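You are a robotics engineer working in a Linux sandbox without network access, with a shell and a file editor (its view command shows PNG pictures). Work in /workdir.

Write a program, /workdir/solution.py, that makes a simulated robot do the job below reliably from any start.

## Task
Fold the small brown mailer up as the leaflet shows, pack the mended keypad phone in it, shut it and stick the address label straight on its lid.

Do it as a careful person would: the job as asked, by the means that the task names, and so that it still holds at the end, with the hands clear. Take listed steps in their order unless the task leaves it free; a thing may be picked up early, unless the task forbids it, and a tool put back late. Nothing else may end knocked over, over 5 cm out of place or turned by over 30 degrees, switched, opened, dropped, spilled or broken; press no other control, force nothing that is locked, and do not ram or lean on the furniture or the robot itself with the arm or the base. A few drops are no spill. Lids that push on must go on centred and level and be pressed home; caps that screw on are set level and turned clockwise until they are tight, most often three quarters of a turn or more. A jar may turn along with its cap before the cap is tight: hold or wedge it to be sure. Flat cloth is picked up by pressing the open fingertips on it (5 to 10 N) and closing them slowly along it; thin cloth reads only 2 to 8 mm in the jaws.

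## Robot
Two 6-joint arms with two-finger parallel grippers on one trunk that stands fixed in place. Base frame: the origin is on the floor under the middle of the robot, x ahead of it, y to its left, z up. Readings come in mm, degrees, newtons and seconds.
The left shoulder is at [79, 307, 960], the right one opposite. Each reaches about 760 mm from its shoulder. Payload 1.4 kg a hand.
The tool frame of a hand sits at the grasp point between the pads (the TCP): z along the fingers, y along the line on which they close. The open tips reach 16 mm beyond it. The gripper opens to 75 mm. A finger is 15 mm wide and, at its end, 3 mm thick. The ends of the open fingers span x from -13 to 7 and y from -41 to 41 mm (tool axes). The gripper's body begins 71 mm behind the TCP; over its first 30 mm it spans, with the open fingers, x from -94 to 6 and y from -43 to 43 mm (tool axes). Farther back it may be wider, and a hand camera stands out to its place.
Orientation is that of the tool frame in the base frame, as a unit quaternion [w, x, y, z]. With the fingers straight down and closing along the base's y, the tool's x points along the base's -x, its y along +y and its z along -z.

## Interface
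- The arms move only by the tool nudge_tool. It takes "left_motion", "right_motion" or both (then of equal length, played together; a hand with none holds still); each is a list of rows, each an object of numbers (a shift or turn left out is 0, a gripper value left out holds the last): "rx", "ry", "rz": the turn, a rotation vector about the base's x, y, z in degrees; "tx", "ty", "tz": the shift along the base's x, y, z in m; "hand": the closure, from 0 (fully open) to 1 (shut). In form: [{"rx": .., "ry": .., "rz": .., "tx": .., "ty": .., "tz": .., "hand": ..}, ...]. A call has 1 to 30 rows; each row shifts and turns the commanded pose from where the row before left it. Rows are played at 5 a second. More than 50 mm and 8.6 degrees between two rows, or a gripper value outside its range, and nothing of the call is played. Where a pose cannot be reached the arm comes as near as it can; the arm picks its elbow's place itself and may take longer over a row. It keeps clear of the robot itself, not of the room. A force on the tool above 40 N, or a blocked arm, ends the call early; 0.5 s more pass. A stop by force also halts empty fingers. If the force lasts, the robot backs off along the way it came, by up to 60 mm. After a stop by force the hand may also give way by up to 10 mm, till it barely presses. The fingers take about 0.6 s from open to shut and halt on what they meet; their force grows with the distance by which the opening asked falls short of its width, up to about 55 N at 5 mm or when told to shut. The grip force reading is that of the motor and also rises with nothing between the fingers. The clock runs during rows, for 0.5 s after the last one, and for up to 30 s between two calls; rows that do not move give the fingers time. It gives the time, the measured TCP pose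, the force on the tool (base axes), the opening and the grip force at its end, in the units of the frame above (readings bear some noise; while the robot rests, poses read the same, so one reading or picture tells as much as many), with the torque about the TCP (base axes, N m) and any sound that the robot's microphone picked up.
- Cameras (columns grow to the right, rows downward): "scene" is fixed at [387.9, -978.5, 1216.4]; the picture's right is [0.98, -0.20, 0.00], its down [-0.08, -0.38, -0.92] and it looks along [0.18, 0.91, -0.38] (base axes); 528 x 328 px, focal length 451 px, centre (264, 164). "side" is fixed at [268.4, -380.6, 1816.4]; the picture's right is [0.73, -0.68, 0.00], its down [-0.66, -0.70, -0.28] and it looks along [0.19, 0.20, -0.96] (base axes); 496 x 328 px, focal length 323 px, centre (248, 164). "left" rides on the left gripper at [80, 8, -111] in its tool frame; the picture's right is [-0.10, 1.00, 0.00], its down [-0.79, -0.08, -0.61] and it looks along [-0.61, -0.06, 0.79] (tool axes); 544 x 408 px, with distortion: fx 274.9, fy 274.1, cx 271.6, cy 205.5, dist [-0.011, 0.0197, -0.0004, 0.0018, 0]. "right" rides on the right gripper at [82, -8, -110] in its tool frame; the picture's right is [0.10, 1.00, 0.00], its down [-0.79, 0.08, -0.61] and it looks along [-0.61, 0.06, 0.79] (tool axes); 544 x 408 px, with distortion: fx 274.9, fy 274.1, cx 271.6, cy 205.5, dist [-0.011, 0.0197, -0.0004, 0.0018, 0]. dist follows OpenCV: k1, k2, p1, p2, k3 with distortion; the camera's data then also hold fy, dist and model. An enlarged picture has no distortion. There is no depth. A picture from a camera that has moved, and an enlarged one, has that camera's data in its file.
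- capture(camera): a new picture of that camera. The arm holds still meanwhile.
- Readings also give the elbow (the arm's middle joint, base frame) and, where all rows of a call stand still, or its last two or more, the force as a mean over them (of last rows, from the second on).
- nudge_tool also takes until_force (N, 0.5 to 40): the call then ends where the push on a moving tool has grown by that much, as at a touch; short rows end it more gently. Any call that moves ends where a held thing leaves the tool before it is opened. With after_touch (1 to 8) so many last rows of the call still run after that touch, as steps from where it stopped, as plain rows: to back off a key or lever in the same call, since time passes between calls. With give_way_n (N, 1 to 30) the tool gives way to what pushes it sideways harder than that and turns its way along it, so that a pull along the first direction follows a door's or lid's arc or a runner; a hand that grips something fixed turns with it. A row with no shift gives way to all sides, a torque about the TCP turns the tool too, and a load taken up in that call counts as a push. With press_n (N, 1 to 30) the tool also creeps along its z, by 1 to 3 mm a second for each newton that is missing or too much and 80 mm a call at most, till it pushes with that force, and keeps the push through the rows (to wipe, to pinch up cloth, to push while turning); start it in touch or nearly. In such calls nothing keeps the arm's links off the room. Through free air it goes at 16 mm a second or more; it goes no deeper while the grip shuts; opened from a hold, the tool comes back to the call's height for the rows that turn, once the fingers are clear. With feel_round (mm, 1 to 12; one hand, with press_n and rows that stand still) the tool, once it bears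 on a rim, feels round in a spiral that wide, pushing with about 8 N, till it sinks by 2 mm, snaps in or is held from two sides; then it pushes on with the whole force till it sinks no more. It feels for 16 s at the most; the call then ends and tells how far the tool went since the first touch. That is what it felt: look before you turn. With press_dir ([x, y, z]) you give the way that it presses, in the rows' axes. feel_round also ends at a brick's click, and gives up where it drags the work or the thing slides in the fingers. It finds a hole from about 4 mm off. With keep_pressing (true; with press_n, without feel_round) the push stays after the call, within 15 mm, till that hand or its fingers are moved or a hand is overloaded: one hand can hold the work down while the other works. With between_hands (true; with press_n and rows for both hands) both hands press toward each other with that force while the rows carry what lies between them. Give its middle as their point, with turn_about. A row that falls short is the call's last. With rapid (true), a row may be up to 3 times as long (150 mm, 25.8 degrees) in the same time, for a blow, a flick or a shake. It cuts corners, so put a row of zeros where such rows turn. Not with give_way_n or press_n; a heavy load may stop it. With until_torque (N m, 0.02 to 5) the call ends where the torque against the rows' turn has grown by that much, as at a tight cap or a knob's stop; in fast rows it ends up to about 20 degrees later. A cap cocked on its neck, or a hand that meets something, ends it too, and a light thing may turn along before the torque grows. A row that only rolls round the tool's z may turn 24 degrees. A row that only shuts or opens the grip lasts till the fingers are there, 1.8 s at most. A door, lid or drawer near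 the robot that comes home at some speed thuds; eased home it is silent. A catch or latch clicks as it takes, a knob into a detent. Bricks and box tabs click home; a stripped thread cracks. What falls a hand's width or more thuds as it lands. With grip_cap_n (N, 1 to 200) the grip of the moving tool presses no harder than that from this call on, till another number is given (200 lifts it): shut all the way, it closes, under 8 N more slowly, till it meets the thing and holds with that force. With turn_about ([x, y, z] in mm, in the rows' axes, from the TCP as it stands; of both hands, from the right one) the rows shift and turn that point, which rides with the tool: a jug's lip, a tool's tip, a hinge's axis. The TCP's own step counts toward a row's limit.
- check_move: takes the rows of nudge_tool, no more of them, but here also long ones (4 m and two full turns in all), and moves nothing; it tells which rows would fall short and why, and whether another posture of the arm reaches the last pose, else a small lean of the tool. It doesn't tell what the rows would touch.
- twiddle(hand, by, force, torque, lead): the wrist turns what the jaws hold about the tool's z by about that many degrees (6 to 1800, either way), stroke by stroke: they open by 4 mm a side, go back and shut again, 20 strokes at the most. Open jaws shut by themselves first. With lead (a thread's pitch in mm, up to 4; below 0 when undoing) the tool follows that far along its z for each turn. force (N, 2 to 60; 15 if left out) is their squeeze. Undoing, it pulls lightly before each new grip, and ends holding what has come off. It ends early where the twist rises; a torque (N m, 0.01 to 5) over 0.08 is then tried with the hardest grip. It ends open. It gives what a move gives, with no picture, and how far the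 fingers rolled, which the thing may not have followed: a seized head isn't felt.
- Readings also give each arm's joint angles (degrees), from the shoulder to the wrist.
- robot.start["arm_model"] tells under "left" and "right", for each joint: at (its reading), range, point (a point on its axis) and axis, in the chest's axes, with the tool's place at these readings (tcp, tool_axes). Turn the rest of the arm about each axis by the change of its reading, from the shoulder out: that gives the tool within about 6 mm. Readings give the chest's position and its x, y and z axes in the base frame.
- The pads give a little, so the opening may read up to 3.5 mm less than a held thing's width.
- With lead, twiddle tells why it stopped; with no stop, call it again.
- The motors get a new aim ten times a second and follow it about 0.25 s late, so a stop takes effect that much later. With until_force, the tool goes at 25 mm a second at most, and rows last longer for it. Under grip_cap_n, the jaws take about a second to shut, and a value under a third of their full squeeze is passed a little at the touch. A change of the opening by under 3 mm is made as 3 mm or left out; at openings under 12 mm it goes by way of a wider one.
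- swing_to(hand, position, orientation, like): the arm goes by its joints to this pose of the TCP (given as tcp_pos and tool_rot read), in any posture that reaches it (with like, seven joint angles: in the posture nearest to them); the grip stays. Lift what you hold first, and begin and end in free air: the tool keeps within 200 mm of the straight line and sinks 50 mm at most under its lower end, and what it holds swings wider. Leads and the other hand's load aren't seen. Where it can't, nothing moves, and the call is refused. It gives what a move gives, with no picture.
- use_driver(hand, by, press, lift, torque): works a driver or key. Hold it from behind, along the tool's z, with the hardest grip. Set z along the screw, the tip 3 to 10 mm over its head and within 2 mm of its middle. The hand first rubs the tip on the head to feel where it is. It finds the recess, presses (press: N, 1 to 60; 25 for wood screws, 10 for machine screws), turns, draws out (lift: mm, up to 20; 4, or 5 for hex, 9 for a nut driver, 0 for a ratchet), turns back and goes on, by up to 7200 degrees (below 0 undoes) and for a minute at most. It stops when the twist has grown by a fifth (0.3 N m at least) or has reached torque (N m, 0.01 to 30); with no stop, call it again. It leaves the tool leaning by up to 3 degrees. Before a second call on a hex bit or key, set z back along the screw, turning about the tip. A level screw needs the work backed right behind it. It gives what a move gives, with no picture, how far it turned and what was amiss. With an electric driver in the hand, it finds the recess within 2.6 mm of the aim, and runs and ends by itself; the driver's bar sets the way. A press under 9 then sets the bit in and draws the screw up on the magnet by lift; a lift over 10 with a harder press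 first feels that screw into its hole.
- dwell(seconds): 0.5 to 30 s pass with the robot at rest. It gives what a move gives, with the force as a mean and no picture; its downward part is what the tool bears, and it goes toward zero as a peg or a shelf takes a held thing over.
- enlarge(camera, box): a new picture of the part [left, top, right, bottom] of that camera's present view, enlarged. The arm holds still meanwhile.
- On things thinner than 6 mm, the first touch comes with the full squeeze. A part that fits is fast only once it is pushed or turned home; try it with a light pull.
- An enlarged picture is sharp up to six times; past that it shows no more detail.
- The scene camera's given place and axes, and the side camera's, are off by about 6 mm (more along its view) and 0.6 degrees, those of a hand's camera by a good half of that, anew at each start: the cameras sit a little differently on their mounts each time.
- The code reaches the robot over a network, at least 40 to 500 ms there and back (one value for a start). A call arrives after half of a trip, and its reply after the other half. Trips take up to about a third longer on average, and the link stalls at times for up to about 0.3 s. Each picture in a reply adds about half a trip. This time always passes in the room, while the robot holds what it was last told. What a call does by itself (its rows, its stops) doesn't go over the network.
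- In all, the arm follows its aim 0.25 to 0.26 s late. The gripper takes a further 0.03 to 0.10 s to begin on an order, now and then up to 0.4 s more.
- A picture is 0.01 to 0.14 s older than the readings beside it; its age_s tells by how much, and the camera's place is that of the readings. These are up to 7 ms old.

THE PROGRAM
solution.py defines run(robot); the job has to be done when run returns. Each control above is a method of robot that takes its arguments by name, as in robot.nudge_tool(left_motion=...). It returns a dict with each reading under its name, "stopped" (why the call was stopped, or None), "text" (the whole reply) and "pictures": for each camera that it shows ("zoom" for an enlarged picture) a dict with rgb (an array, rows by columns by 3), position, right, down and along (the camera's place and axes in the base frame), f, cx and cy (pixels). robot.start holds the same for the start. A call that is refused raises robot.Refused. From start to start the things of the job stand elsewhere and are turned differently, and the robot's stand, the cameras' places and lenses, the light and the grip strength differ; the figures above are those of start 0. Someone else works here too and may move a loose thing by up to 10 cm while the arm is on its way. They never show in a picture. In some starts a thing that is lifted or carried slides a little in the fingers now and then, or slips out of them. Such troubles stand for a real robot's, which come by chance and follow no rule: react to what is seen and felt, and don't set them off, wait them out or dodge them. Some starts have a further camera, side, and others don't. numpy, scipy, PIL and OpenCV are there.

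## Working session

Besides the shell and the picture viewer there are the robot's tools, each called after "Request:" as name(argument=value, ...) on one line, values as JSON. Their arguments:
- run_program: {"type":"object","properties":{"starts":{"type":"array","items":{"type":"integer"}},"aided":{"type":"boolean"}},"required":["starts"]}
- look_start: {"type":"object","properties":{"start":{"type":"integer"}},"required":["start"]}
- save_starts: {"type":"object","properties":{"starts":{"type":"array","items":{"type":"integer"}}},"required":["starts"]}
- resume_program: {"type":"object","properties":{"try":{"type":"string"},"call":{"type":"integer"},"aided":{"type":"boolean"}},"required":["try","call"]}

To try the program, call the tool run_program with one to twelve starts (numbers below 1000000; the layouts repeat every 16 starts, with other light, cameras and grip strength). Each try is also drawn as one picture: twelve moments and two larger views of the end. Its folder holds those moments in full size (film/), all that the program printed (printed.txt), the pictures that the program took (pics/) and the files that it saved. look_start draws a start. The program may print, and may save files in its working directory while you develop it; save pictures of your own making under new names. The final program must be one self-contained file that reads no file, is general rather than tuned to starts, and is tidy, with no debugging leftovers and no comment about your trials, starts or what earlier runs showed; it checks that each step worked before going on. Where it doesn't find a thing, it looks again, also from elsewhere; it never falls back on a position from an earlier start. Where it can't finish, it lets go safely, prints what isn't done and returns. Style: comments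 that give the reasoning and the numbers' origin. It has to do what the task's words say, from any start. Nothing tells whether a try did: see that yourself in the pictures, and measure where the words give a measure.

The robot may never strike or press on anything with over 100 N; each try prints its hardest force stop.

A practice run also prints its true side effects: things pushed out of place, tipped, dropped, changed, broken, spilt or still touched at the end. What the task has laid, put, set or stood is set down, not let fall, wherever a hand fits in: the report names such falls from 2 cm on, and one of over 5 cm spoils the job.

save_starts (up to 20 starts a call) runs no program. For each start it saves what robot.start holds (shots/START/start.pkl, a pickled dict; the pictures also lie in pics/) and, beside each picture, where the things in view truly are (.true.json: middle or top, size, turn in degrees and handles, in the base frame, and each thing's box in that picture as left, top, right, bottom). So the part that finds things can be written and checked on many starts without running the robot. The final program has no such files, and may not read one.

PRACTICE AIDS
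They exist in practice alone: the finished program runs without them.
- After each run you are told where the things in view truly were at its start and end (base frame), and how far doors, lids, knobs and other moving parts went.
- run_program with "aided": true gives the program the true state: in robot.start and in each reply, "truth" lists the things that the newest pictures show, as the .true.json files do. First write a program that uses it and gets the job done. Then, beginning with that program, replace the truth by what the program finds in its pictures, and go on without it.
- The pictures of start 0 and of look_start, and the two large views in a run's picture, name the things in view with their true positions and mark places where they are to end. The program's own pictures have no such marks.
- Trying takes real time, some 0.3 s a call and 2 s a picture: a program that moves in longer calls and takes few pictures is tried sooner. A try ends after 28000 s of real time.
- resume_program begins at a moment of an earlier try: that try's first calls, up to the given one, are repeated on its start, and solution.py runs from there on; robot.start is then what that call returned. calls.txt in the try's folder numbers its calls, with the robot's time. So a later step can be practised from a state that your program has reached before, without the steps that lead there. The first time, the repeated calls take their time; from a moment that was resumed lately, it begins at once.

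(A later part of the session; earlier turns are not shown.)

```bash
cd /workdir; ls; wc -l src/*; ls runs | tail -5
```

```text
dev
looks
pics
runs
shots
solution.py
src
start0
tools
view
   182 src/10_geometry.py
    81 src/20_card.py
   258 src/30_arm.py
   180 src/40_room.py
    91 src/45_moves.py
   180 src/50_views.py
   129 src/55_things.py
   169 src/60_tracking.py
   140 src/70_survey.py
   149 src/75_pushing.py
   373 src/80_folding.py
   180 src/85_finishing.py
   116 src/86_label.py
   177 src/88_stations.py
   152 src/90_job.py
  2557 total
dry_start4
dry_start5
dry_start6
dry_start8
dry_start9
```

```bash
cd /workdir; cat src/80_folding.py
```

```text
# ---------------------------------------------------------------------------------------------------- folding up
KEEPS = 0.58  # a crease that is bent and held for some seconds keeps this share of the angle


class Folder(Pusher):
    """The leaflet's steps up to the open box.

    Each step is a generator: up to its `yield` it only plans, so it can be tried out for other places of the mailer.
    It leaves in self.angles what it expects the next look to find.
    """

    def pinch(self, name):
        """Turns up the edge of a flat panel, which no finger gets under.

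        One finger stands on the card behind the crease. The other closes on the edge, and lifts it as the hand tilts.
        """
        if name == "front":
            arm, edge, inward, bent = self.arms[1], (35, -102, 0), EY, self.angles[name]
        else:
            arm = self.arms[-1 if name[0] == "L" else 1]
            edge, inward, bent = (194 * arm.side, 0, 0), -arm.side * EX, self.flap(arm.side)
        E = pose(np.stack([np.cross(inward, EZ), inward, EZ], 1), edge)  # y leads from the edge into the card
        flip, length, tilt = np.sign(E[:3, 0] @ (arm.side, -1, 0)), 48, 29

        def inner(opening):
            return TIP - EY * flip * opening / 2

        def hand(lean, tilt, y, z, opening):
            return E @ place(turned("XY", -tilt, lean) @ axes(-EZ, flip * EX), (0, y, z), inner(opening))

        y = length * (1 - cos(bent)) + OPEN - 4
        lean, = self.best(arm, lambda x: np.stack([hand(x[:, 0], *key, OPEN) for key in (
            (-2.5, y, 0), (tilt, y - 12, 0), (tilt / 2, y - 12, 50))], 1), [0], [30], OPEN, touch=PANELS, pull=8)[1]
        yield
        self.travel(arm, self.M @ hand(lean, -2.5, y, 50, OPEN), OPEN, cap=200, rest=0)
        self.via(arm, [self.M @ hand(lean, -2.5, y, 8, OPEN)], step=12, free=True)
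        self.work(arm, [hand(lean, -2.5, y, z, OPEN) for z in (4, 0)], None, -6 * EZ, inner(20))
        self.work(arm, [hand(lean, -2.5, y, 0, OPEN)] * 3, 0, -8 * EZ, inner(27), cap=6)
        dev_log("  closed", arm.width, apply(inv(E), self.tip(arm, inner(arm.width))), verbose=True)  #DEV
        if arm.width > 45:  # else the finger has missed the edge
            outer = apply(inv(E), self.tip(arm, inner(-arm.width)))[1]
            arc = np.arange(bent, 100)  # where the edge can go
            arc_y, arc_z = outer + length * (cos(bent) - cos(arc)), length * sin(arc) - CARD / 2
            path, openings = [], []
            for share in np.r_[0, np.linspace(0, 1, 8)]:
                # The edge stays where it is on the outer pad, while the inner finger slides 10 mm toward the crease.
                t, y = -2.5 + (tilt + 2.5) * share, outer + arm.width - 10 * share
                k = np.abs((arc_y - y) * sin(t) + arc_z * cos(t) - length * sin(bent) - CARD / 2).argmin()
                openings.append((y - arc_y[k]) * cos(t) + arc_z[k] * sin(t) - 3)
                path.append(hand(lean, t, y, 0, openings[-1] + 3))
            self.work(arm, path, openings, [-22 * EZ] + [4 * inward - 22 * EZ] * 8, [inner(54)] + [inner(68)] * 8, cap=22)
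            dev_log("  tilted", arm.width, openings[-1], verbose=True)  #DEV
            dev_peek(self, "pinched")  #DEV
            self.rig.dwell(2)
            self.angles[name] += 10
        else:
            tilt = -2.5
        y = apply(inv(E), self.tip(arm, inner(arm.width)))[1]
        self.work(arm, [hand(lean, tilt, y, 2, arm.width), hand(lean, tilt, y, 8, OPEN)], [arm.width, OPEN], rest=0)
        self.via(arm, [self.M @ hand(lean, tilt / 2, y, 50, OPEN)], step=20, rest=0)

    def flap(self, side):
        return sum(self.angles[LETTER[side] + name] for name in ("out", "top", "in"))

    def lift_front(self):
        """Slides a finger's pad under the pinched-up front wall like a ramp, and bends it up a first time."""
        arm, bent, top = self.arms[1], self.angles["front"], 85
        tilt = np.interp(bent, (15, 70), (36, 10))
        overlap = min((self.spot("front", 22, -102, 0, {})[2] - 3) / cos(tilt), 12)

        def key(u, x):
            share, creases = np.clip((u - bent) / (100 - bent), 0, 1), {"front": u}
            slant, d, opening = tilt * (1 - share), np.interp(u, (30, 70), (overlap, 12)), np.interp(u, (40, 95), (OPEN, 36))
            p = (self.spot("front", 22, -102, 0, creases) - d * vector(0, -sin(slant), cos(slant)) if u < 90 - slant
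                 else self.spot("front", 22, d - 102, 0, creases))
            point, turn = TIP + EY * opening / 2, hand_turn(1, x[..., :3] * (1 - share) + x[..., 3:] * share)
            return Touch(place(turn, p, point), vector(0, sin(u), cos(u)), creases, opening, point)

        gap = 0.6 * overlap + 8
        plan = Plan(self, arm, key, [(bent, 0, 0, -gap, 35), (bent, 0, 0, -gap, 0)], np.linspace(bent, top, 6),
                    [(40, 0, 0, -12), (40, 0, 0, -12, 40)], [20, tilt, 90, 40, 5, 90], [10, 0, 0, 10, 5, 0], ["front"])
        hold = self.plan_hold(self.arms[-1], [12, 20, 24, 80, 0], [25, 15, 18, 60, 0], plan.space, plan.states)
        yield
        self.approach(plan, cap=200)
        self.hold(hold)
        self.enter(plan, step=8)
        self.via(arm, [self.M @ shift(plan.at(bent).pose, 2 * EY)], step=4)
        self.follow(plan, bent, top, 14, 0.05)
        self.leave(plan, 70, 55)
        self.unhold(hold.arm)
        self.angles["front"] = 41

    def sweeping(self, arm, name, x, y, first, last, off=3, way=1):
        """The key of a sweep: the shut fingertips push a panel round at (x, y), or back if `way` is -1.

        The hand turns from one hand_turn to another between the angles first and last.
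        """
        def key(u, numbers):
            creases, share = {name: way * u}, np.clip((u - first) / (last - first), 0, 1)
            if name in ("front", "back") and u > 135:  # its ears then bear on the side flaps
                creases.update({letter + name[0] + "ear": 3 * (135 - u) for letter in "LR"})
            turn = hand_turn(arm.side, numbers[..., :3] * (1 - share) + numbers[..., 3:] * share)
            p = self.spot(name, x, y, off if way > 0 else -CARD - off, creases)
            return Touch(place(turn, p), way * frames(self.state(**creases))[name][:3, 2], creases)

        return key

    def plan_back(self, entry, stages, leave, before=None):
        """The left fingers reach in behind the lid from the side, just above the back wall."""
        arm = self.arms[-1]
        return Plan(self, arm, self.sweeping(arm, "back", -68, 109, 36, 110), [(entry, 0, -85), (entry,)], stages, leave,
                    [62, -5, 0, 55, 0, 0], [14, 20, 25, 20, 25, 30], ["back", "lid", "Lbear", "Lwing"], before=before)

    def prop_back(self):
        """Breaks the back crease. Pressing the raised front wall down rocks the mailer, and lets a finger under it."""
        front, holder = self.angles["front"], self.arms[1]
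        plan = self.plan_back(36, (36, 50, 70, 85), [(36,), (36, 0, -85)], {"tilt": front - 13, "front": front - 13, "back": -3})
        press = self.plan_hold(holder, [25, -84, 15, 45, 0], [0, 0, 14, 45, 30], plan.space, [{}], 0)
        hold = self.plan_hold(holder, [-26, 16, 32, 68, 0], [20, 6, 15, 40, 0], plan.space, plan.states[5:9], 30)
        yield
        press = self.M @ press.pose
        high = shift(press, EZ * (30 * np.tan(front * RAD) + 22))
        self.approach(plan)
        self.travel(holder, high, 0, cap=20, rest=0)
        self.via(holder, [shift(press, 2 * EZ)], step=6, force=-3 * EZ, rest=0)
        self.via(holder, [shift(press, EZ)], force=-12 * EZ)
        dev_peek(self, "rocked")  #DEV
        self.enter(plan, step=14, force=1.5 * EZ, free=False)
        self.via(holder, [high], step=5)
        dev_peek(self, "propped")  #DEV
        self.angles.update(back=36, front=min(front, 32))
        self.hold(hold._replace(force=20), high=15)
        dev_peek(self, "held")  #DEV
        self.follow(plan, 36, 70, 17, 0, 3, tolerance=6)
        self.leave(plan, 55)
        self.unhold(holder)
        self.angles["back"] = 42

    def sweep(self, plan, hold, first, last, stride, slope, most, back):
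        self.approach(plan)
        self.hold(hold)
        self.enter(plan)
        self.follow(plan, first, last, stride, slope, most=most, tolerance=3)
        self.rig.dwell(7)
        self.leave(plan, *back)
        self.unhold(hold.arm)

    def raise_back(self):
        """Folds the back wall over as far as the lid leaves room for the holding hand. It springs back to 70 degrees."""
        bent, top = min(self.angles["back"], 85) - 5, 122
        plan = self.plan_back(bent, np.linspace(bent, top, 7), [(63, 13), (63, 37, -82, 0, 45)])
        hold = self.plan_hold(self.arms[1], [-38, -24, 38, 40, 45], [15, 6, 12, 30, 45], plan.space, plan.states, 0)
        yield
        self.sweep(plan, hold._replace(force=18), bent, top, 16, 0.04, 16, (107, 92, 77))
        self.angles["back"] = KEEPS * top

    def raise_front(self):
        """Folds the front wall over until its ears meet the side flaps."""
        arm, bent, top = self.arms[1], min(self.angles["front"], 85), 141
        plan = Plan(self, arm, self.sweeping(arm, "front", 58, -92, bent, 110), [(bent, 2, 10, -32, 35), (bent, 2, 0, -24, -2), (bent, 2)],
                    np.linspace(bent, top, 8), [(80, 11), (80, 11, 20, -10, 45)], [44, 30, 15, 44, 5, 15],
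                    [16, 20, 40, 16, 20, 40], ["front", "Rfear", "Lfear"])
        hold = self.plan_hold(self.arms[-1], [-12, 20, 36, 75, 0], [20, 8, 14, 50, 0], plan.space, plan.states, 36)
        yield
        self.sweep(plan, hold, bent, top, 15, 0.045, 8, (120, 100))
        self.angles["front"] = 82

    def fold_ear(self, side, wall):
        """Sweeps an ear round to nearly flat on its wall; it springs back to square."""
        arm, name, top = self.arms[side], LETTER[side] + wall[0] + "ear", 144
        bent = min(self.angles[name], 90)
        y, away, like, span = {
            "back": (69, (40 * side, 0, 30), [52, 10, 30, 40, 25, 55], [10, 20, 50, 20, 20, 50]),
            "front": (-69, (0, 0, 45), [45, 22, 85, 40, -3, 20], [8, 8, 20, 15, 8, 25])}[wall]
        plan = Plan(self, arm, self.sweeping(arm, name, 128 * side, y, bent, top, 5), [(bent, 11, *away), (bent, 11)],
                    np.linspace(bent, top, 8), [(80, 9), (80, 9, 15 * side, 0, 42)], like, span, [name])
        hold = self.plan_hold(self.arms[-side], [15, 0, 20, 80, 0], [25, 10, 20, 40, 0], plan.space)
        yield
        self.sweep(plan, hold, bent - 8, top, 38, 0.008, 5, (120, 100))
        self.angles[name] = KEEPS * top

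    def lift_side(self, side):
        """Scoops up a side flap's edge, clamps it and lifts it, which bends the outer wall's crease a first time."""
        arm, (outer, top, inner) = self.arms[side], (LETTER[side] + name for name in ("out", "top", "in"))
        bent = self.flap(side)
        d = min((self.spot(inner, 194.3 * side, -6, 0, {})[2] + 1) / cos(38), 14)
        # The outer and the inner wall's crease, the hand's lean, the opening, and how far the pad reaches past the edge.
        table = [(0, bent, 38, 60, d), (4, (bent + 46) / 2, 38, 55, d), (6, 46, 38, 45, d + 2), (6, 46, 38, 24, 24),
                 (6, 46, 38, CARD, 24), (30, 40, 20, CARD, 24), (55, 32, 3, CARD, 24), (78, 22, -10, CARD, 24)]

        def key(u, x):
            a, b, lean, opening, overlap = between(table, u)
            creases, point = {outer: a, top: 0, inner: b}, TIP - (0, side * opening / 2, overlap)
            p = self.spot(inner, 194.3 * side, -6, 0, creases)
            hinge = self.spot(*((inner, 148 * side) if u < 3 else (outer, 93 * side)), -6, -CARD / 2, creases)
            return Touch(place(turned("YX", side * lean, x[..., 0]) @ UPRIGHT, p, point), unit(np.cross(p - hinge, side * EY)),
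                         creases, opening * (opening > CARD), point)

        plan = Plan(self, arm, key, [(0, 0, 22 * side, 0, 35), (0, 0, 16 * side)], range(8), [(5.4, 0, 8 * side, 0, 44)],
                    [5], [20], [outer, top, inner])
        hold = self.plan_floor(self.arms[-side], plan.space)
        yield
        self.approach(plan, cap=200)
        self.hold(hold)
        self.enter(plan, step=10)
        self.through(arm, [plan.at(0)], step=5)
        self.follow(plan, 0, 2, 1, 0.8, most=5, tolerance=3)
        self.through(arm, [plan.at(3)], step=8, force=self.M[:3, :3] @ plan.at(3).push * 1.5, rest=0)
        self.through(arm, [plan.at(4)], step=3, rest=4, cap=30)
        dev_log("  clamp", arm.width, verbose=True)  #DEV
        self.follow(plan, 4, 7, 0.75, 0.3, 3, most=9, tolerance=3)
        self.rig.dwell(3)
        self.through(arm, [plan.at(6), plan.at(5.4)], step=8, rest=0)
        self.stay(arm, 2, 45, rest=0)
        self.via(arm, [shift(arm.goal, -45 * arm.goal[:3, 2])], step=14, rest=0)
        self.unhold(hold.arm)
        self.angles.update({outer: 42, inner: 23})

    def plan_floor(self, arm, other):
        """A place for both fingertips between the upright walls."""
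        return self.plan_hold(arm, [20, -4, 25, 60, 0], [25, 10, 25, 60, 0], other, opening=30)

    def plan_ear_press(self, arm, other):
        """The sloping sides of two open fingers on both ears of a side. Closing, they drag front and back wall upright.

        The back wall starts lower, bears the load and gets to its stop first. There it would jam the side wall, so the
        hand ends by rocking to the front, which leaves both at about 87 degrees.
        """
        ears, point = [LETTER[arm.side] + name for name in ("fear", "bear")], np.array([-26, 0, -8.4])

        def key(u, x):
            creases = dict(zip(("front", "back"), between([(self.angles["front"], self.angles["back"]), (91, 91), (96, 86)], u)))
            p, q = (self.spot(ear, 127 * arm.side, y, -CARD / 2, creases) for ear, y in zip(ears, (-91.4, 91.4)))
            turn = rot(EX, np.arctan2((q - p)[2], (q - p)[1]) / RAD) @ hand_turn(arm.side, x)
            return Touch(place(turn, (p + q) / 2, point), -EZ, creases, min(np.hypot(*(q - p)[1:]) - 4, OPEN), point)

        return Plan(self, arm, key, [(0, 45), (0, 10)], (0, 0.5, 1, 2), [], [42, 0, -90], [10, 3, 15], ears, other)

    def press_ears(self, plan):
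        """The ears' edges slope, so a hand that ends up off their middle brings only one wall upright, and tries again."""
        arm, aside = plan.arm, 0
        touches = [plan.at(u) for u in (0, 0, 0, 0, 0, 0.2, 0.4, 0.6, 0.8, 1, 1)]  # friction needs the load first
        poses, openings, point = np.array([t.pose for t in touches]), [t.opening for t in touches], touches[0].point
        self.approach(plan)
        self.enter(plan, step=10)
        for last in (False, False, True):
            self.work(arm, shift(poses, EY * aside), openings, -EZ * np.minimum(14, 3 * np.arange(len(poses)))[:, None], point)
            astray = (self.tip(arm, point) - apply(poses[-1], point))[1]
            dev_log("  press lag", self.tip(arm, point) - apply(poses[-1], point), round(arm.width - openings[-1], 1), verbose=True)  #DEV
            dev_peek(self, "pressed")  #DEV
            if abs(astray) < 3 or last:
                break
            aside -= 0.8 * astray
            self.via(arm, [shift(arm.goal, 20 * EZ), self.M @ shift(poses[0], EY * aside + 25 * EZ)], opening=[openings[-1], openings[0]], rest=0)
            self.via(arm, [self.M @ shift(poses[0], EY * aside + 10 * EZ)], free=True)
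        self.work(arm, [shift(plan.at(u).pose, EY * aside) for u in (1.3, 1.7, 2)], None, -14 * EZ, point)

    def plan_rail(self, arm, other):
        """A place for both fingertips on the top of a latched side wall."""
        point, walls = np.array([-3, 0, 15.0]), [LETTER[arm.side] + name for name in ("out", "top", "in", "fear", "bear")]

        def make(x):
            return place(hand_turn(arm.side, vector(x[:, 0], 0, -90)), vector(90 * arm.side, x[:, 1], 48.5), point)[:, None]

        return Hold(arm, self.best(arm, make, [38, -12], [8, 8], 56, None, walls + ["front"], other)[0][0], 56, 12, point)

    def roll_side(self, side):
        """Rolls wall top and inner wall over the ears with one finger, while the other backs the outer wall."""
        arm, holder = self.arms[side], self.arms[-side]
        names = [LETTER[side] + name for name in ("out", "top", "in", "fear", "bear")]
        a, b, c = (self.angles[name] for name in names[:3])

        def straddling(outer, gap, opening):
            """The row that has the backing finger `gap` behind the outer wall, and the other one clear above the inner wall."""
            creases = dict(zip(names, (outer, b, c)))
            tip = self.spot(names[0], side * np.interp(outer, (45, 90), (128, 115)), -4, gap + 3, creases)
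            x, _, z = apply(inv(frames(self.state(**creases))[names[2]]), tip + opening * vector(-side * cos(42), 0, sin(42)))
            return outer, b, c, side * x - 148, -CARD - z, 42, opening

        # The three creases, the pushing finger's distance from the inner wall's crease and off its face, the hand's lean,
        # and the opening or, from 90 on, where the backing finger is along X.
        if b + c < 85:
            rise = [(a, b, c, 18, 14, 42, 44), (a, b, c, 18, 2, 42, 44), (78, b + 8, c + 6, 15, 2, 44, 50),
                    (95, max(b + 8, 16), max(c + 6, 42), 14, 1, 44, 52), (97, max(b + 8, 42), max(c + 6, 48), 15, 1, 42, 48)]
        else:  # sprung back from an earlier roll: pushed down now, the inner wall would jam on the ears
            rise = [straddling(*row) for row in ((a, 8, OPEN), (a, 0, OPEN), (a / 2 + 45, 0, 68), (90, 0, 58), (92, 0, 48))]
        table = np.array(rise + [(90, 55, 55, 17, 1, 45, 98), (88, 66, 70, 17, 0, 46, 96.5), (89, 72, 85, 20, 0, 26, 95.5),
                                 (90, 70, 104, 24, 0, 0, 94.5)])

        def contact(row):
            return self.spot(names[2], side * (148 + row[3]), -4, row[4], dict(zip(names, row[:3])))

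        table[:, 6] = [row[6] if row[6] < 90 else (row[6] - side * contact(row)[0]) / cos(row[5]) for row in table]

        def key(u, x):
            row, early = between(table, u), np.interp(u, (1, 4), (1, 0))
            turn = turned("YXZ", side * row[5], x[..., 0] * early + x[..., 2] * (1 - early), side * x[..., 1] * early)
            point = TIP + EY * side * row[6] / 2
            return Touch(place(turn @ UPRIGHT, contact(row), point), -EZ, dict(zip(names, row[:3]), front=92, back=92), row[6], point)

        plan = Plan(self, arm, key, [(0, 20, 15 * side), (0,)], range(1, 9), [], [10, 0, 24], [20, 20, 8], names)
        # The first side has nothing to keep front and back wall square, and ears that stand high block its top.
        hold = self.plan_rail(holder, plan.space) if self.latched(-side) else self.plan_ear_press(holder, plan.space)
        yield
        self.approach(plan)
        if self.latched(-side):
            self.hold(hold)
        else:
            self.press_ears(hold)
        dev_peek(self, "held")  #DEV
        self.enter(plan, step=10)
        self.guide(plan, (0, 1, 1.5, 2, 3, 3.5, 4, 5, 5.5, 6), -0.5 * side * EX, 8, 5, EX)
        last = plan.at(6)
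        self.angles.update(last.creases)
        clicked = np.linalg.norm(self.tip(arm, last.point) - apply(last.pose, last.point)) < 18 and self.latch(plan)
        # A wall that springs open again must not hang on the fingers.
        self.via(arm, [arm.pose()], opening=45 if clicked else OPEN, cap=20, rest=0)
        self.via(arm, [shift(arm.goal, 12 * EZ - (45 if clicked else 85) * arm.goal[:3, 2])], step=14, rest=0)
        self.angles.update((LATCHED if clicked else SPRUNG)[side])
        self.unhold(holder)

    def latch(self, plan):
        """Squeezes the double wall and rolls its top down. Tells whether the tabs have clicked."""
        arm, touches = plan.arm, [plan.at(u) for u in np.linspace(6, 8, 9)[1:]]
        self.work(arm, [t.pose for t in touches], [max(t.opening, 14) for t in touches], -4 * EZ)
        dev_peek(self, "upright")  #DEV
        (x, y, _), force, tilt = self.tip(arm), 3, 30
        T = place(rot(EX, tilt) @ UPRIGHT, (x, y, 20))  # tipped to the front, which keeps the hand off the lid
        for rows in (4, 1, 1, 1, 1):
            self.work(arm, [T] * rows, 0, -force * EZ, cap=7)
            high = self.tip(arm)[2] - 20
            if high < 4 or arm.width < 5:
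                break
            force += min(3, 0.3 * high)
        for _ in range(3):
            self.go(arm, [arm.pose()] * 4, 0, -8 * EZ, cap=200)
            dev_log("  squeezed", arm.width, self.tip(arm), verbose=True)  #DEV
            dev_peek(self, "squeezed")  #DEV
            if not 5 < arm.width < 30:  # three layers of card, or a little more while the tabs stand on the floor
                return False
            if self.stroke(arm, (46.5 - self.tip(arm)[2]) / cos(tilt)):
                return True
            if D.spoil: return False  #DEV
        return False

    def stroke(self, arm, depth):
        """Rolls the hand inward over the wall's top, `depth` up its fingers. The inner fingertip drags the inner wall down."""
        start, axis = arm.pose(), self.M[:3, :3] @ EY * -arm.side
        pivot = apply(start, TIP - (0, arm.side * 4.5, depth))  # the top of the 9 mm thick wall, on the outer pad

        def rolled(angle):
            opening = 9 * cos(angle) + (depth + 9 * sin(angle)) * np.tan(angle * RAD)
            return place(rot(axis, angle) @ start[:3, :3], pivot, TIP - (0, arm.side * opening / 2, depth))

        torque, angle = 700, 0
        for aim in range(6, 27, 4):
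            if D.spoil and aim > 6: break  #DEV
            self.go(arm, [rolled((angle + aim) / 2), rolled(aim)], 0, load(-16 * EZ, TIP, axis * torque))
            angle = aim
            dev_log("  roll", aim, round(diff(arm.pose(), start)[3:] @ axis / RAD, 1), int(torque), arm.width, self.tip(arm), verbose=True)  #DEV
            clicked = "click" in self.rig.heard
            if aim > 24 or clicked: dev_peek(self, "rolled")  #DEV
            if clicked:
                break
            torque = np.clip(torque + 150 * (aim - diff(arm.pose(), start)[3:] @ axis / RAD), 700, 2400)
        self.go(arm, [rolled(angle)] * 4, 0, [load(-16 * f * EZ, TIP, axis * torque * f) for f in (0.75, 0.5, 0.25, 0)], cap=8)
        self.via(arm, [rolled(angle / 2), start], opening=[arm.width + 10, 24] if clicked else 0, rest=0)
        return clicked

    def latched(self, side):
        return latched(self.angles, side)
```

```bash
cd /workdir; cat src/90_job.py; cat src/75_pushing.py
```

```text
# ---------------------------------------------------------------------------------------------------- the job
ESSENTIAL = ("prop_back", "lift_side", "roll_side", "pack", "shut_lid", "press_lid")  # what follows makes no sense without these


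class Job(Stager):
    def __init__(self, robot):
        super().__init__(robot)
        self.tries, self.slides = Counter(), Counter()
        self.packed, self.label_offset = False, None

    def to_do(self):
        """The steps that the mailer still needs, in order: method, arguments and most tries."""
        a = self.angles
        if not (self.latched(-1) or self.latched(1)):
            if a["back"] < 22:
                for name in ("Lin", "Rin", "front"):
                    if a[name] < (20 if name == "front" else 17):
                        yield "pinch", (name,), 7
                if a["front"] < 30:
                    yield "lift_front", (), 4
                yield "prop_back", (), 4
            ears = [a[letter + ear] for letter in "LR" for ear in ("fear", "bear")]
            if max(ears) < 45:
                if a["back"] < 62:
                    yield "raise_back", (), 3
                if a["front"] < 72:
                    yield "raise_front", (), 3
        for side in (1, -1):
            for wall in ("back", "front"):
                if a[LETTER[side] + wall[0] + "ear"] < 70 and not self.latched(side):
                    yield "fold_ear", (side, wall), 3
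        for side in (-1, 1):
            if not self.latched(side):
                if a[LETTER[side] + "wing"] > 14:
                    yield "flatten_wing", (side,), 3
                if self.flap(side) < 16:
                    yield "pinch", (LETTER[side] + "in",), 10
                if a[LETTER[side] + "out"] < 25 and self.flap(side) < 85:
                    yield "lift_side", (side,), 4
                yield "roll_side", (side,), 5
        if not self.packed:
            yield "pack", (), 4
        if not lid_down(a):
            for side in (1, -1):
                if a[LETTER[side] + "wing"] < 78:  # it would land on the side wall
                    yield "fold_wing", (side,), 2 if a[LETTER[side] + "wing"] > 70 else 4
            if a["tuck"] < 42:
                yield "fold_tuck", (), 3
            yield "shut_lid", (), 5
        elif not self.shut():
            yield "press_lid", (), 6
        if self.label_offset is None:
            yield "stick_label", (), 4

    def advance(self):
        """Does one thing toward the first step that is open. False if none is left that may be tried."""
        for name, arguments, most in self.to_do():
            if self.tries[name, arguments] < most:
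                break
            if name in ESSENTIAL:
                return False
        else:
            return False

        def step():
            return getattr(self, name)(*arguments)

        dev_log(">>", name, *arguments)  #DEV
        goal = self.station(step) if self.slides[name, arguments] < 6 else None
        if not self.packed and self.tries["carry_phone"] < 5:
            spot = self.phone_place([xy_yaw(self.M)] if goal is None else self.way(goal, ["phone"])[0])
            if spot is not None:
                dev_log("  move phone", xy_yaw(spot))  #DEV
                self.tries["carry_phone"] += 1
                list(self.carry_phone(spot))
                return True
        if goal is not None:
            self.slides[name, arguments] += 1
            way, leeway = self.way(goal)
            dev_log("  way", round(leeway))  #DEV
            if leeway > -5 and np.linalg.norm((way[-1] - way[0]) * (1, 1, 3)) > 15:
                self.slide(way)
                return True
        self.tries[name, arguments] += 1
        list(step())
        return True

    def withdraw(self):
        """After a step that went wrong: no more load, fingers open, hands up."""
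        for arm in self.arms.values():
            if arm.pose()[2, 3] < TABLE + 215:
                try:
                    self.go(arm, [arm.pose()] * 2, min(OPEN, arm.width + 20), rest=0)
                    self.via(arm, [shift(arm.goal, 35 * EZ - 30 * arm.goal[:3, 2])], step=12, rest=0)
                except Failed:
                    continue

    def take_stock(self, everything):
        """Looks at the mailer and at what is in it and on it; after a mishap, for the other things as well."""
        views = self.look()
        if not self.packed:
            seen = find_phone(views)
            dev_log("  phone seen", None if seen is None else xy_yaw(inv(self.phone) @ seen), verbose=True)  #DEV
            if everything or (seen is not None and np.linalg.norm(seen[:2, 3] - self.phone[:2, 3]) > 25):
                self.note_phone(self.search(find_phone, "phone"))
                dev_log("  phone found", xy_yaw(self.phone))  #DEV
            corners = apply(inv(self.M) @ self.phone, lifted(rectangle(*PHONE[:2])))
            self.packed = self.latched(-1) and self.latched(1) and (np.abs(corners[:, :2]) < (88, 55)).all()
            if self.packed:
                self.blocks = self.all_but("phone")
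        if self.tries["stick_label", ()] and self.label_offset is None:
            self.label_offset = self.label_on_lid(views)
            if self.label_offset is None:
                self.note_label(self.search(find_label, "label"))
        self.park()

    def finish(self):
        """A whole job takes some 35 rounds."""
        mishap = False
        for _ in range(120):
            try:
                self.take_stock(mishap)
                dev_checkpoint(self)  #DEV
                mishap = False
                if not self.advance():
                    return
            except Lost:
                raise
            except Failed as failure:
                dev_log("  FAILED", failure)  #DEV
                self.withdraw()
                mishap = True

    def report(self):
        undone = {"the mailer is not folded up": not (self.latched(-1) and self.latched(1)),
                  "the phone is not packed": not self.packed, "the lid is not shut": not self.shut(),
                  "the label is not on the lid": self.label_offset is None,
                  "the label is askew": self.label_offset is not None and abs(self.label_offset[2]) > 8}
        print("Not done: " + ", ".join(text for text in undone if undone[text]) if any(undone.values()) else "Done.")


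def run(robot):
    job = Job(robot)
    try:
        job.survey()
        job.finish()
    except (Failed, robot.Refused) as failure:
        print(f"Giving up: {failure}")
        job.withdraw()
    job.report()


# ---------------------------------------------------------------------------------------------------- pushing card
# How a hand meets the card, in the mailer's frame: the tool's pose, the way it pushes, the creases that have
# changed, the opening, and the point of the tool that touches.
Touch = namedtuple("Touch", "pose push creases opening point", defaults=(0.0, TIP))
Hold = namedtuple("Hold", "arm pose opening force point", defaults=(16, TIP))  # 16 N bear the side load of any fold


class Plan:
    """A hand's way through one fold.

    key(u, x) gives the Touch at the stage u. The numbers x set the hand's posture and are chosen for room. The ways
    in and out are rows of stage, stand-off against the push and a further shift; `wide` is the opening on them.
    """

    def __init__(self, room, arm, key, entry, stages, leave, like, span, touch, other=(), wide=None, before=None):
        self.arm, self.key, self.wide = arm, key, wide
        self.entry, self.leave = (self.dense(rows) for rows in (entry, leave))
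        rows = self.entry + [(u,) for u in stages] + self.leave
        touches = [self.on_way(row, np.array(like, float)) for row in rows]
        openings, self.states = [t.opening for t in touches], [room.state(**t.creases) for t in touches]
        if before:
            self.states[:len(self.entry)] = [room.state(**before)] * len(self.entry)
        path, self.x = room.best(arm, lambda x: np.stack([self.on_way(row, x).pose for row in rows], 1), like, span,
                                 openings, self.states, touch, other)
        self.space = swept(arm, room.M @ path, openings)

    @staticmethod
    def dense(rows):
        rows = [np.pad(np.array(row, float), (0, 5 - len(row))) for row in rows]
        return [r for a, b in zip(rows, rows[1:]) for r in np.linspace(a, b, int(np.abs(b - a).max() / 25) + 2)[:-1]] + rows[-1:]

    def on_way(self, row, x=None):
        touch = self.key(row[0], self.x if x is None else x)
        if len(row) == 1:
            return touch
        return touch._replace(pose=shift(touch.pose, row[2:] - touch.push * row[1]), opening=self.wide or touch.opening)

    def at(self, u):
        return self.key(u, self.x)


class Pusher(Surveyor):
    """Contact moves. The arms are too soft to go where they are told against card, so the load is fed forward."""

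    def work(self, arm, path, opening=None, force=(0, 0, 0), point=TIP, **options):
        """A move with poses and forces in the mailer's frame."""
        forces, points = np.broadcast_arrays(np.atleast_2d(force), np.atleast_2d(point))
        loads = [load(self.M[:3, :3] @ f, p) for f, p in zip(forces, points)]
        self.go(arm, list(self.M @ np.asarray(path)), opening, loads, **options)

    def through(self, arm, touches, step=12, **options):
        self.via(arm, [self.M @ t.pose for t in touches], step, opening=[t.opening for t in touches], **options)

    def exact(self, arm, point=TIP, tolerance=2):
        """Makes up for the joints that friction has stopped short."""
        for _ in range(2):
            if np.linalg.norm(apply(arm.goal, point) - apply(arm.pose(), point)) > tolerance:
                short = arm.goal_q - SLACK * arm.heading - arm.q
                arm.offset += 0.9 * short * (short * arm.heading > 0)
                self.stay(arm, 1, rest=0)

    def approach(self, plan, cap=20):
        first = plan.on_way(plan.entry[0])
        self.travel(plan.arm, self.M @ first.pose, first.opening, cap=cap, rest=0)

    def enter(self, plan, **options):
        self.through(plan.arm, [plan.on_way(row) for row in plan.entry[1:]], **{"free": True, **options})

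    def leave(self, plan, *stages):
        """Lets the card spring back through these stages, and draws the hand out."""
        self.through(plan.arm, [plan.at(u) for u in stages] + [plan.on_way(row) for row in plan.leave], rest=0)

    def plan_hold(self, arm, like, span, other, states=None, opening=40):
        """A place for the fingertips on the card that lies on the bench: X to the hand's side, Y, and its hand_tilt.

        Apart, the two fingertips also keep the mailer from turning.
        """
        def make(x):
            return place(hand_tilt(arm.side, *x[:, 2:].T), vector(x[:, 0] * arm.side, x[:, 1], 0))[:, None]

        return Hold(arm, self.best(arm, make, like, span, opening, states, other=other)[0][0], opening)

    def hold(self, hold, high=0):
        """Presses the mailer on the bench."""
        arm, T, opening, force, point = hold._replace(pose=self.M @ hold.pose)
        self.travel(arm, shift(T, EZ * (52 + high) - T[:3, 2] * 12), opening, cap=20, rest=0)
        self.via(arm, [shift(T, EZ * (10 + high))], step=15, rest=0, free=True)
        for share in (1, 0.8, 0.6):  # friction in the joints can pass for the 40 N that stop the robot
            path = line(arm.goal, shift(T, EZ), 5)
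            ramp = np.clip(np.arange(len(path) + 3) + 2 - len(path), 0, 4) / 4
            try:
                return self.go(arm, path + path[-1:] * 3, force=[load(-EZ * force * share * f, point) for f in ramp], rest=0)
            except Stopped:
                continue
        raise Failed(f"the {arm.name} hand cannot hold the mailer down")

    def unhold(self, arm):
        self.via(arm, [shift(arm.goal, EZ * 10), shift(arm.goal, EZ * 50 - arm.goal[:3, 2] * 15)], step=15, rest=0)

    def follow(self, plan, first, last, stride, slope, force=0.5, most=18, tolerance=2.5, push=None):
        """Folds from stage to stage, and sets the push by how far the finger lags. slope: N per degree to expect."""
        arm, stages = plan.arm, np.linspace(first - stride, last + stride, 80)
        track = np.array([apply(t.pose, t.point) for t in map(plan.at, stages)])
        u, reached, stalls = first, first, 0
        seen = []  #DEV
        while stalls < 5:
            before, was = u, force
            if u - reached < 0.7 * stride:
                u = min(last, u + stride)
                force = min(most, force + slope * (u - before))
            stalls, rows = 0 if u > before else stalls + 1, max(3, int((u - before) / 9) + 2)
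            touches = [plan.at(v) for v in np.linspace(before, u, rows)[1:]]
            ways = np.array([t.push if push is None else push for t in touches])
            self.work(arm, [t.pose for t in touches], [t.opening for t in touches],
                      ways * np.linspace(was, force, rows)[1:, None], [t.point for t in touches], rest=0)
            touch, way = touches[-1], ways[-1]
            tip = self.tip(arm, touch.point)
            reached, lag = stages[np.linalg.norm(track - tip, axis=1).argmin()], (apply(touch.pose, touch.point) - tip) @ way
            seen.append("%.3g>%.3g(%.1fN e%.0f p%.0f)" % (u, reached, force, lag, np.linalg.norm(apply(touch.pose, touch.point) - tip - lag * way)))  #DEV
            if u == last and lag < tolerance:
                break
            way = self.M[:3, :3] @ way
            stiffness = min(1 / (way @ arm.compliance(touch.point) @ way), 0.6)
            force = float(np.clip(force + np.clip(lag, -8, 8) * (stiffness + 0.08), 0, most))
        dev_log("  follow", *seen, verbose=True)  #DEV
        dev_peek(self, "followed")  #DEV
        return force

    def guide(self, plan, stages, force, most, tolerance, across):
        """Keeps a finger on its track in the upright plane that holds the axis `across`, whatever the card does."""
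        arm, R, plane, force = plan.arm, self.M[:3, :3], across + EZ, np.array(force, float)
        seen = []  #DEV
        for before, u in zip(stages, stages[1:]):
            for start in (before, u, u):
                touches = [plan.at(v) for v in ((start + u) / 2, u)]
                point = touches[-1].point
                self.work(arm, [t.pose for t in touches], [t.opening for t in touches], force, point, rest=0)
                error = (apply(touches[-1].pose, point) - self.tip(arm, point)) * plane
                seen.append("%.1f:F%.0f,%.0f e%.0f,%.0f w%.0f" % (u, force @ across, force[2], error @ across, error[2], arm.width - touches[-1].opening))  #DEV
                more = np.linalg.solve(R.T @ arm.compliance(point) @ R + 0.5 * np.eye(3), error)
                force = force + 0.55 * unit(more) * min(np.linalg.norm(more), 2.5)
                force = unit(force) * min(np.linalg.norm(force), most)
                if np.linalg.norm(error) < (1 if u == stages[-1] else 2) * tolerance:
                    break
        dev_log("  guide", " | ".join(seen), verbose=True)  #DEV
        dev_peek(self, "guided")  #DEV
        return force
```

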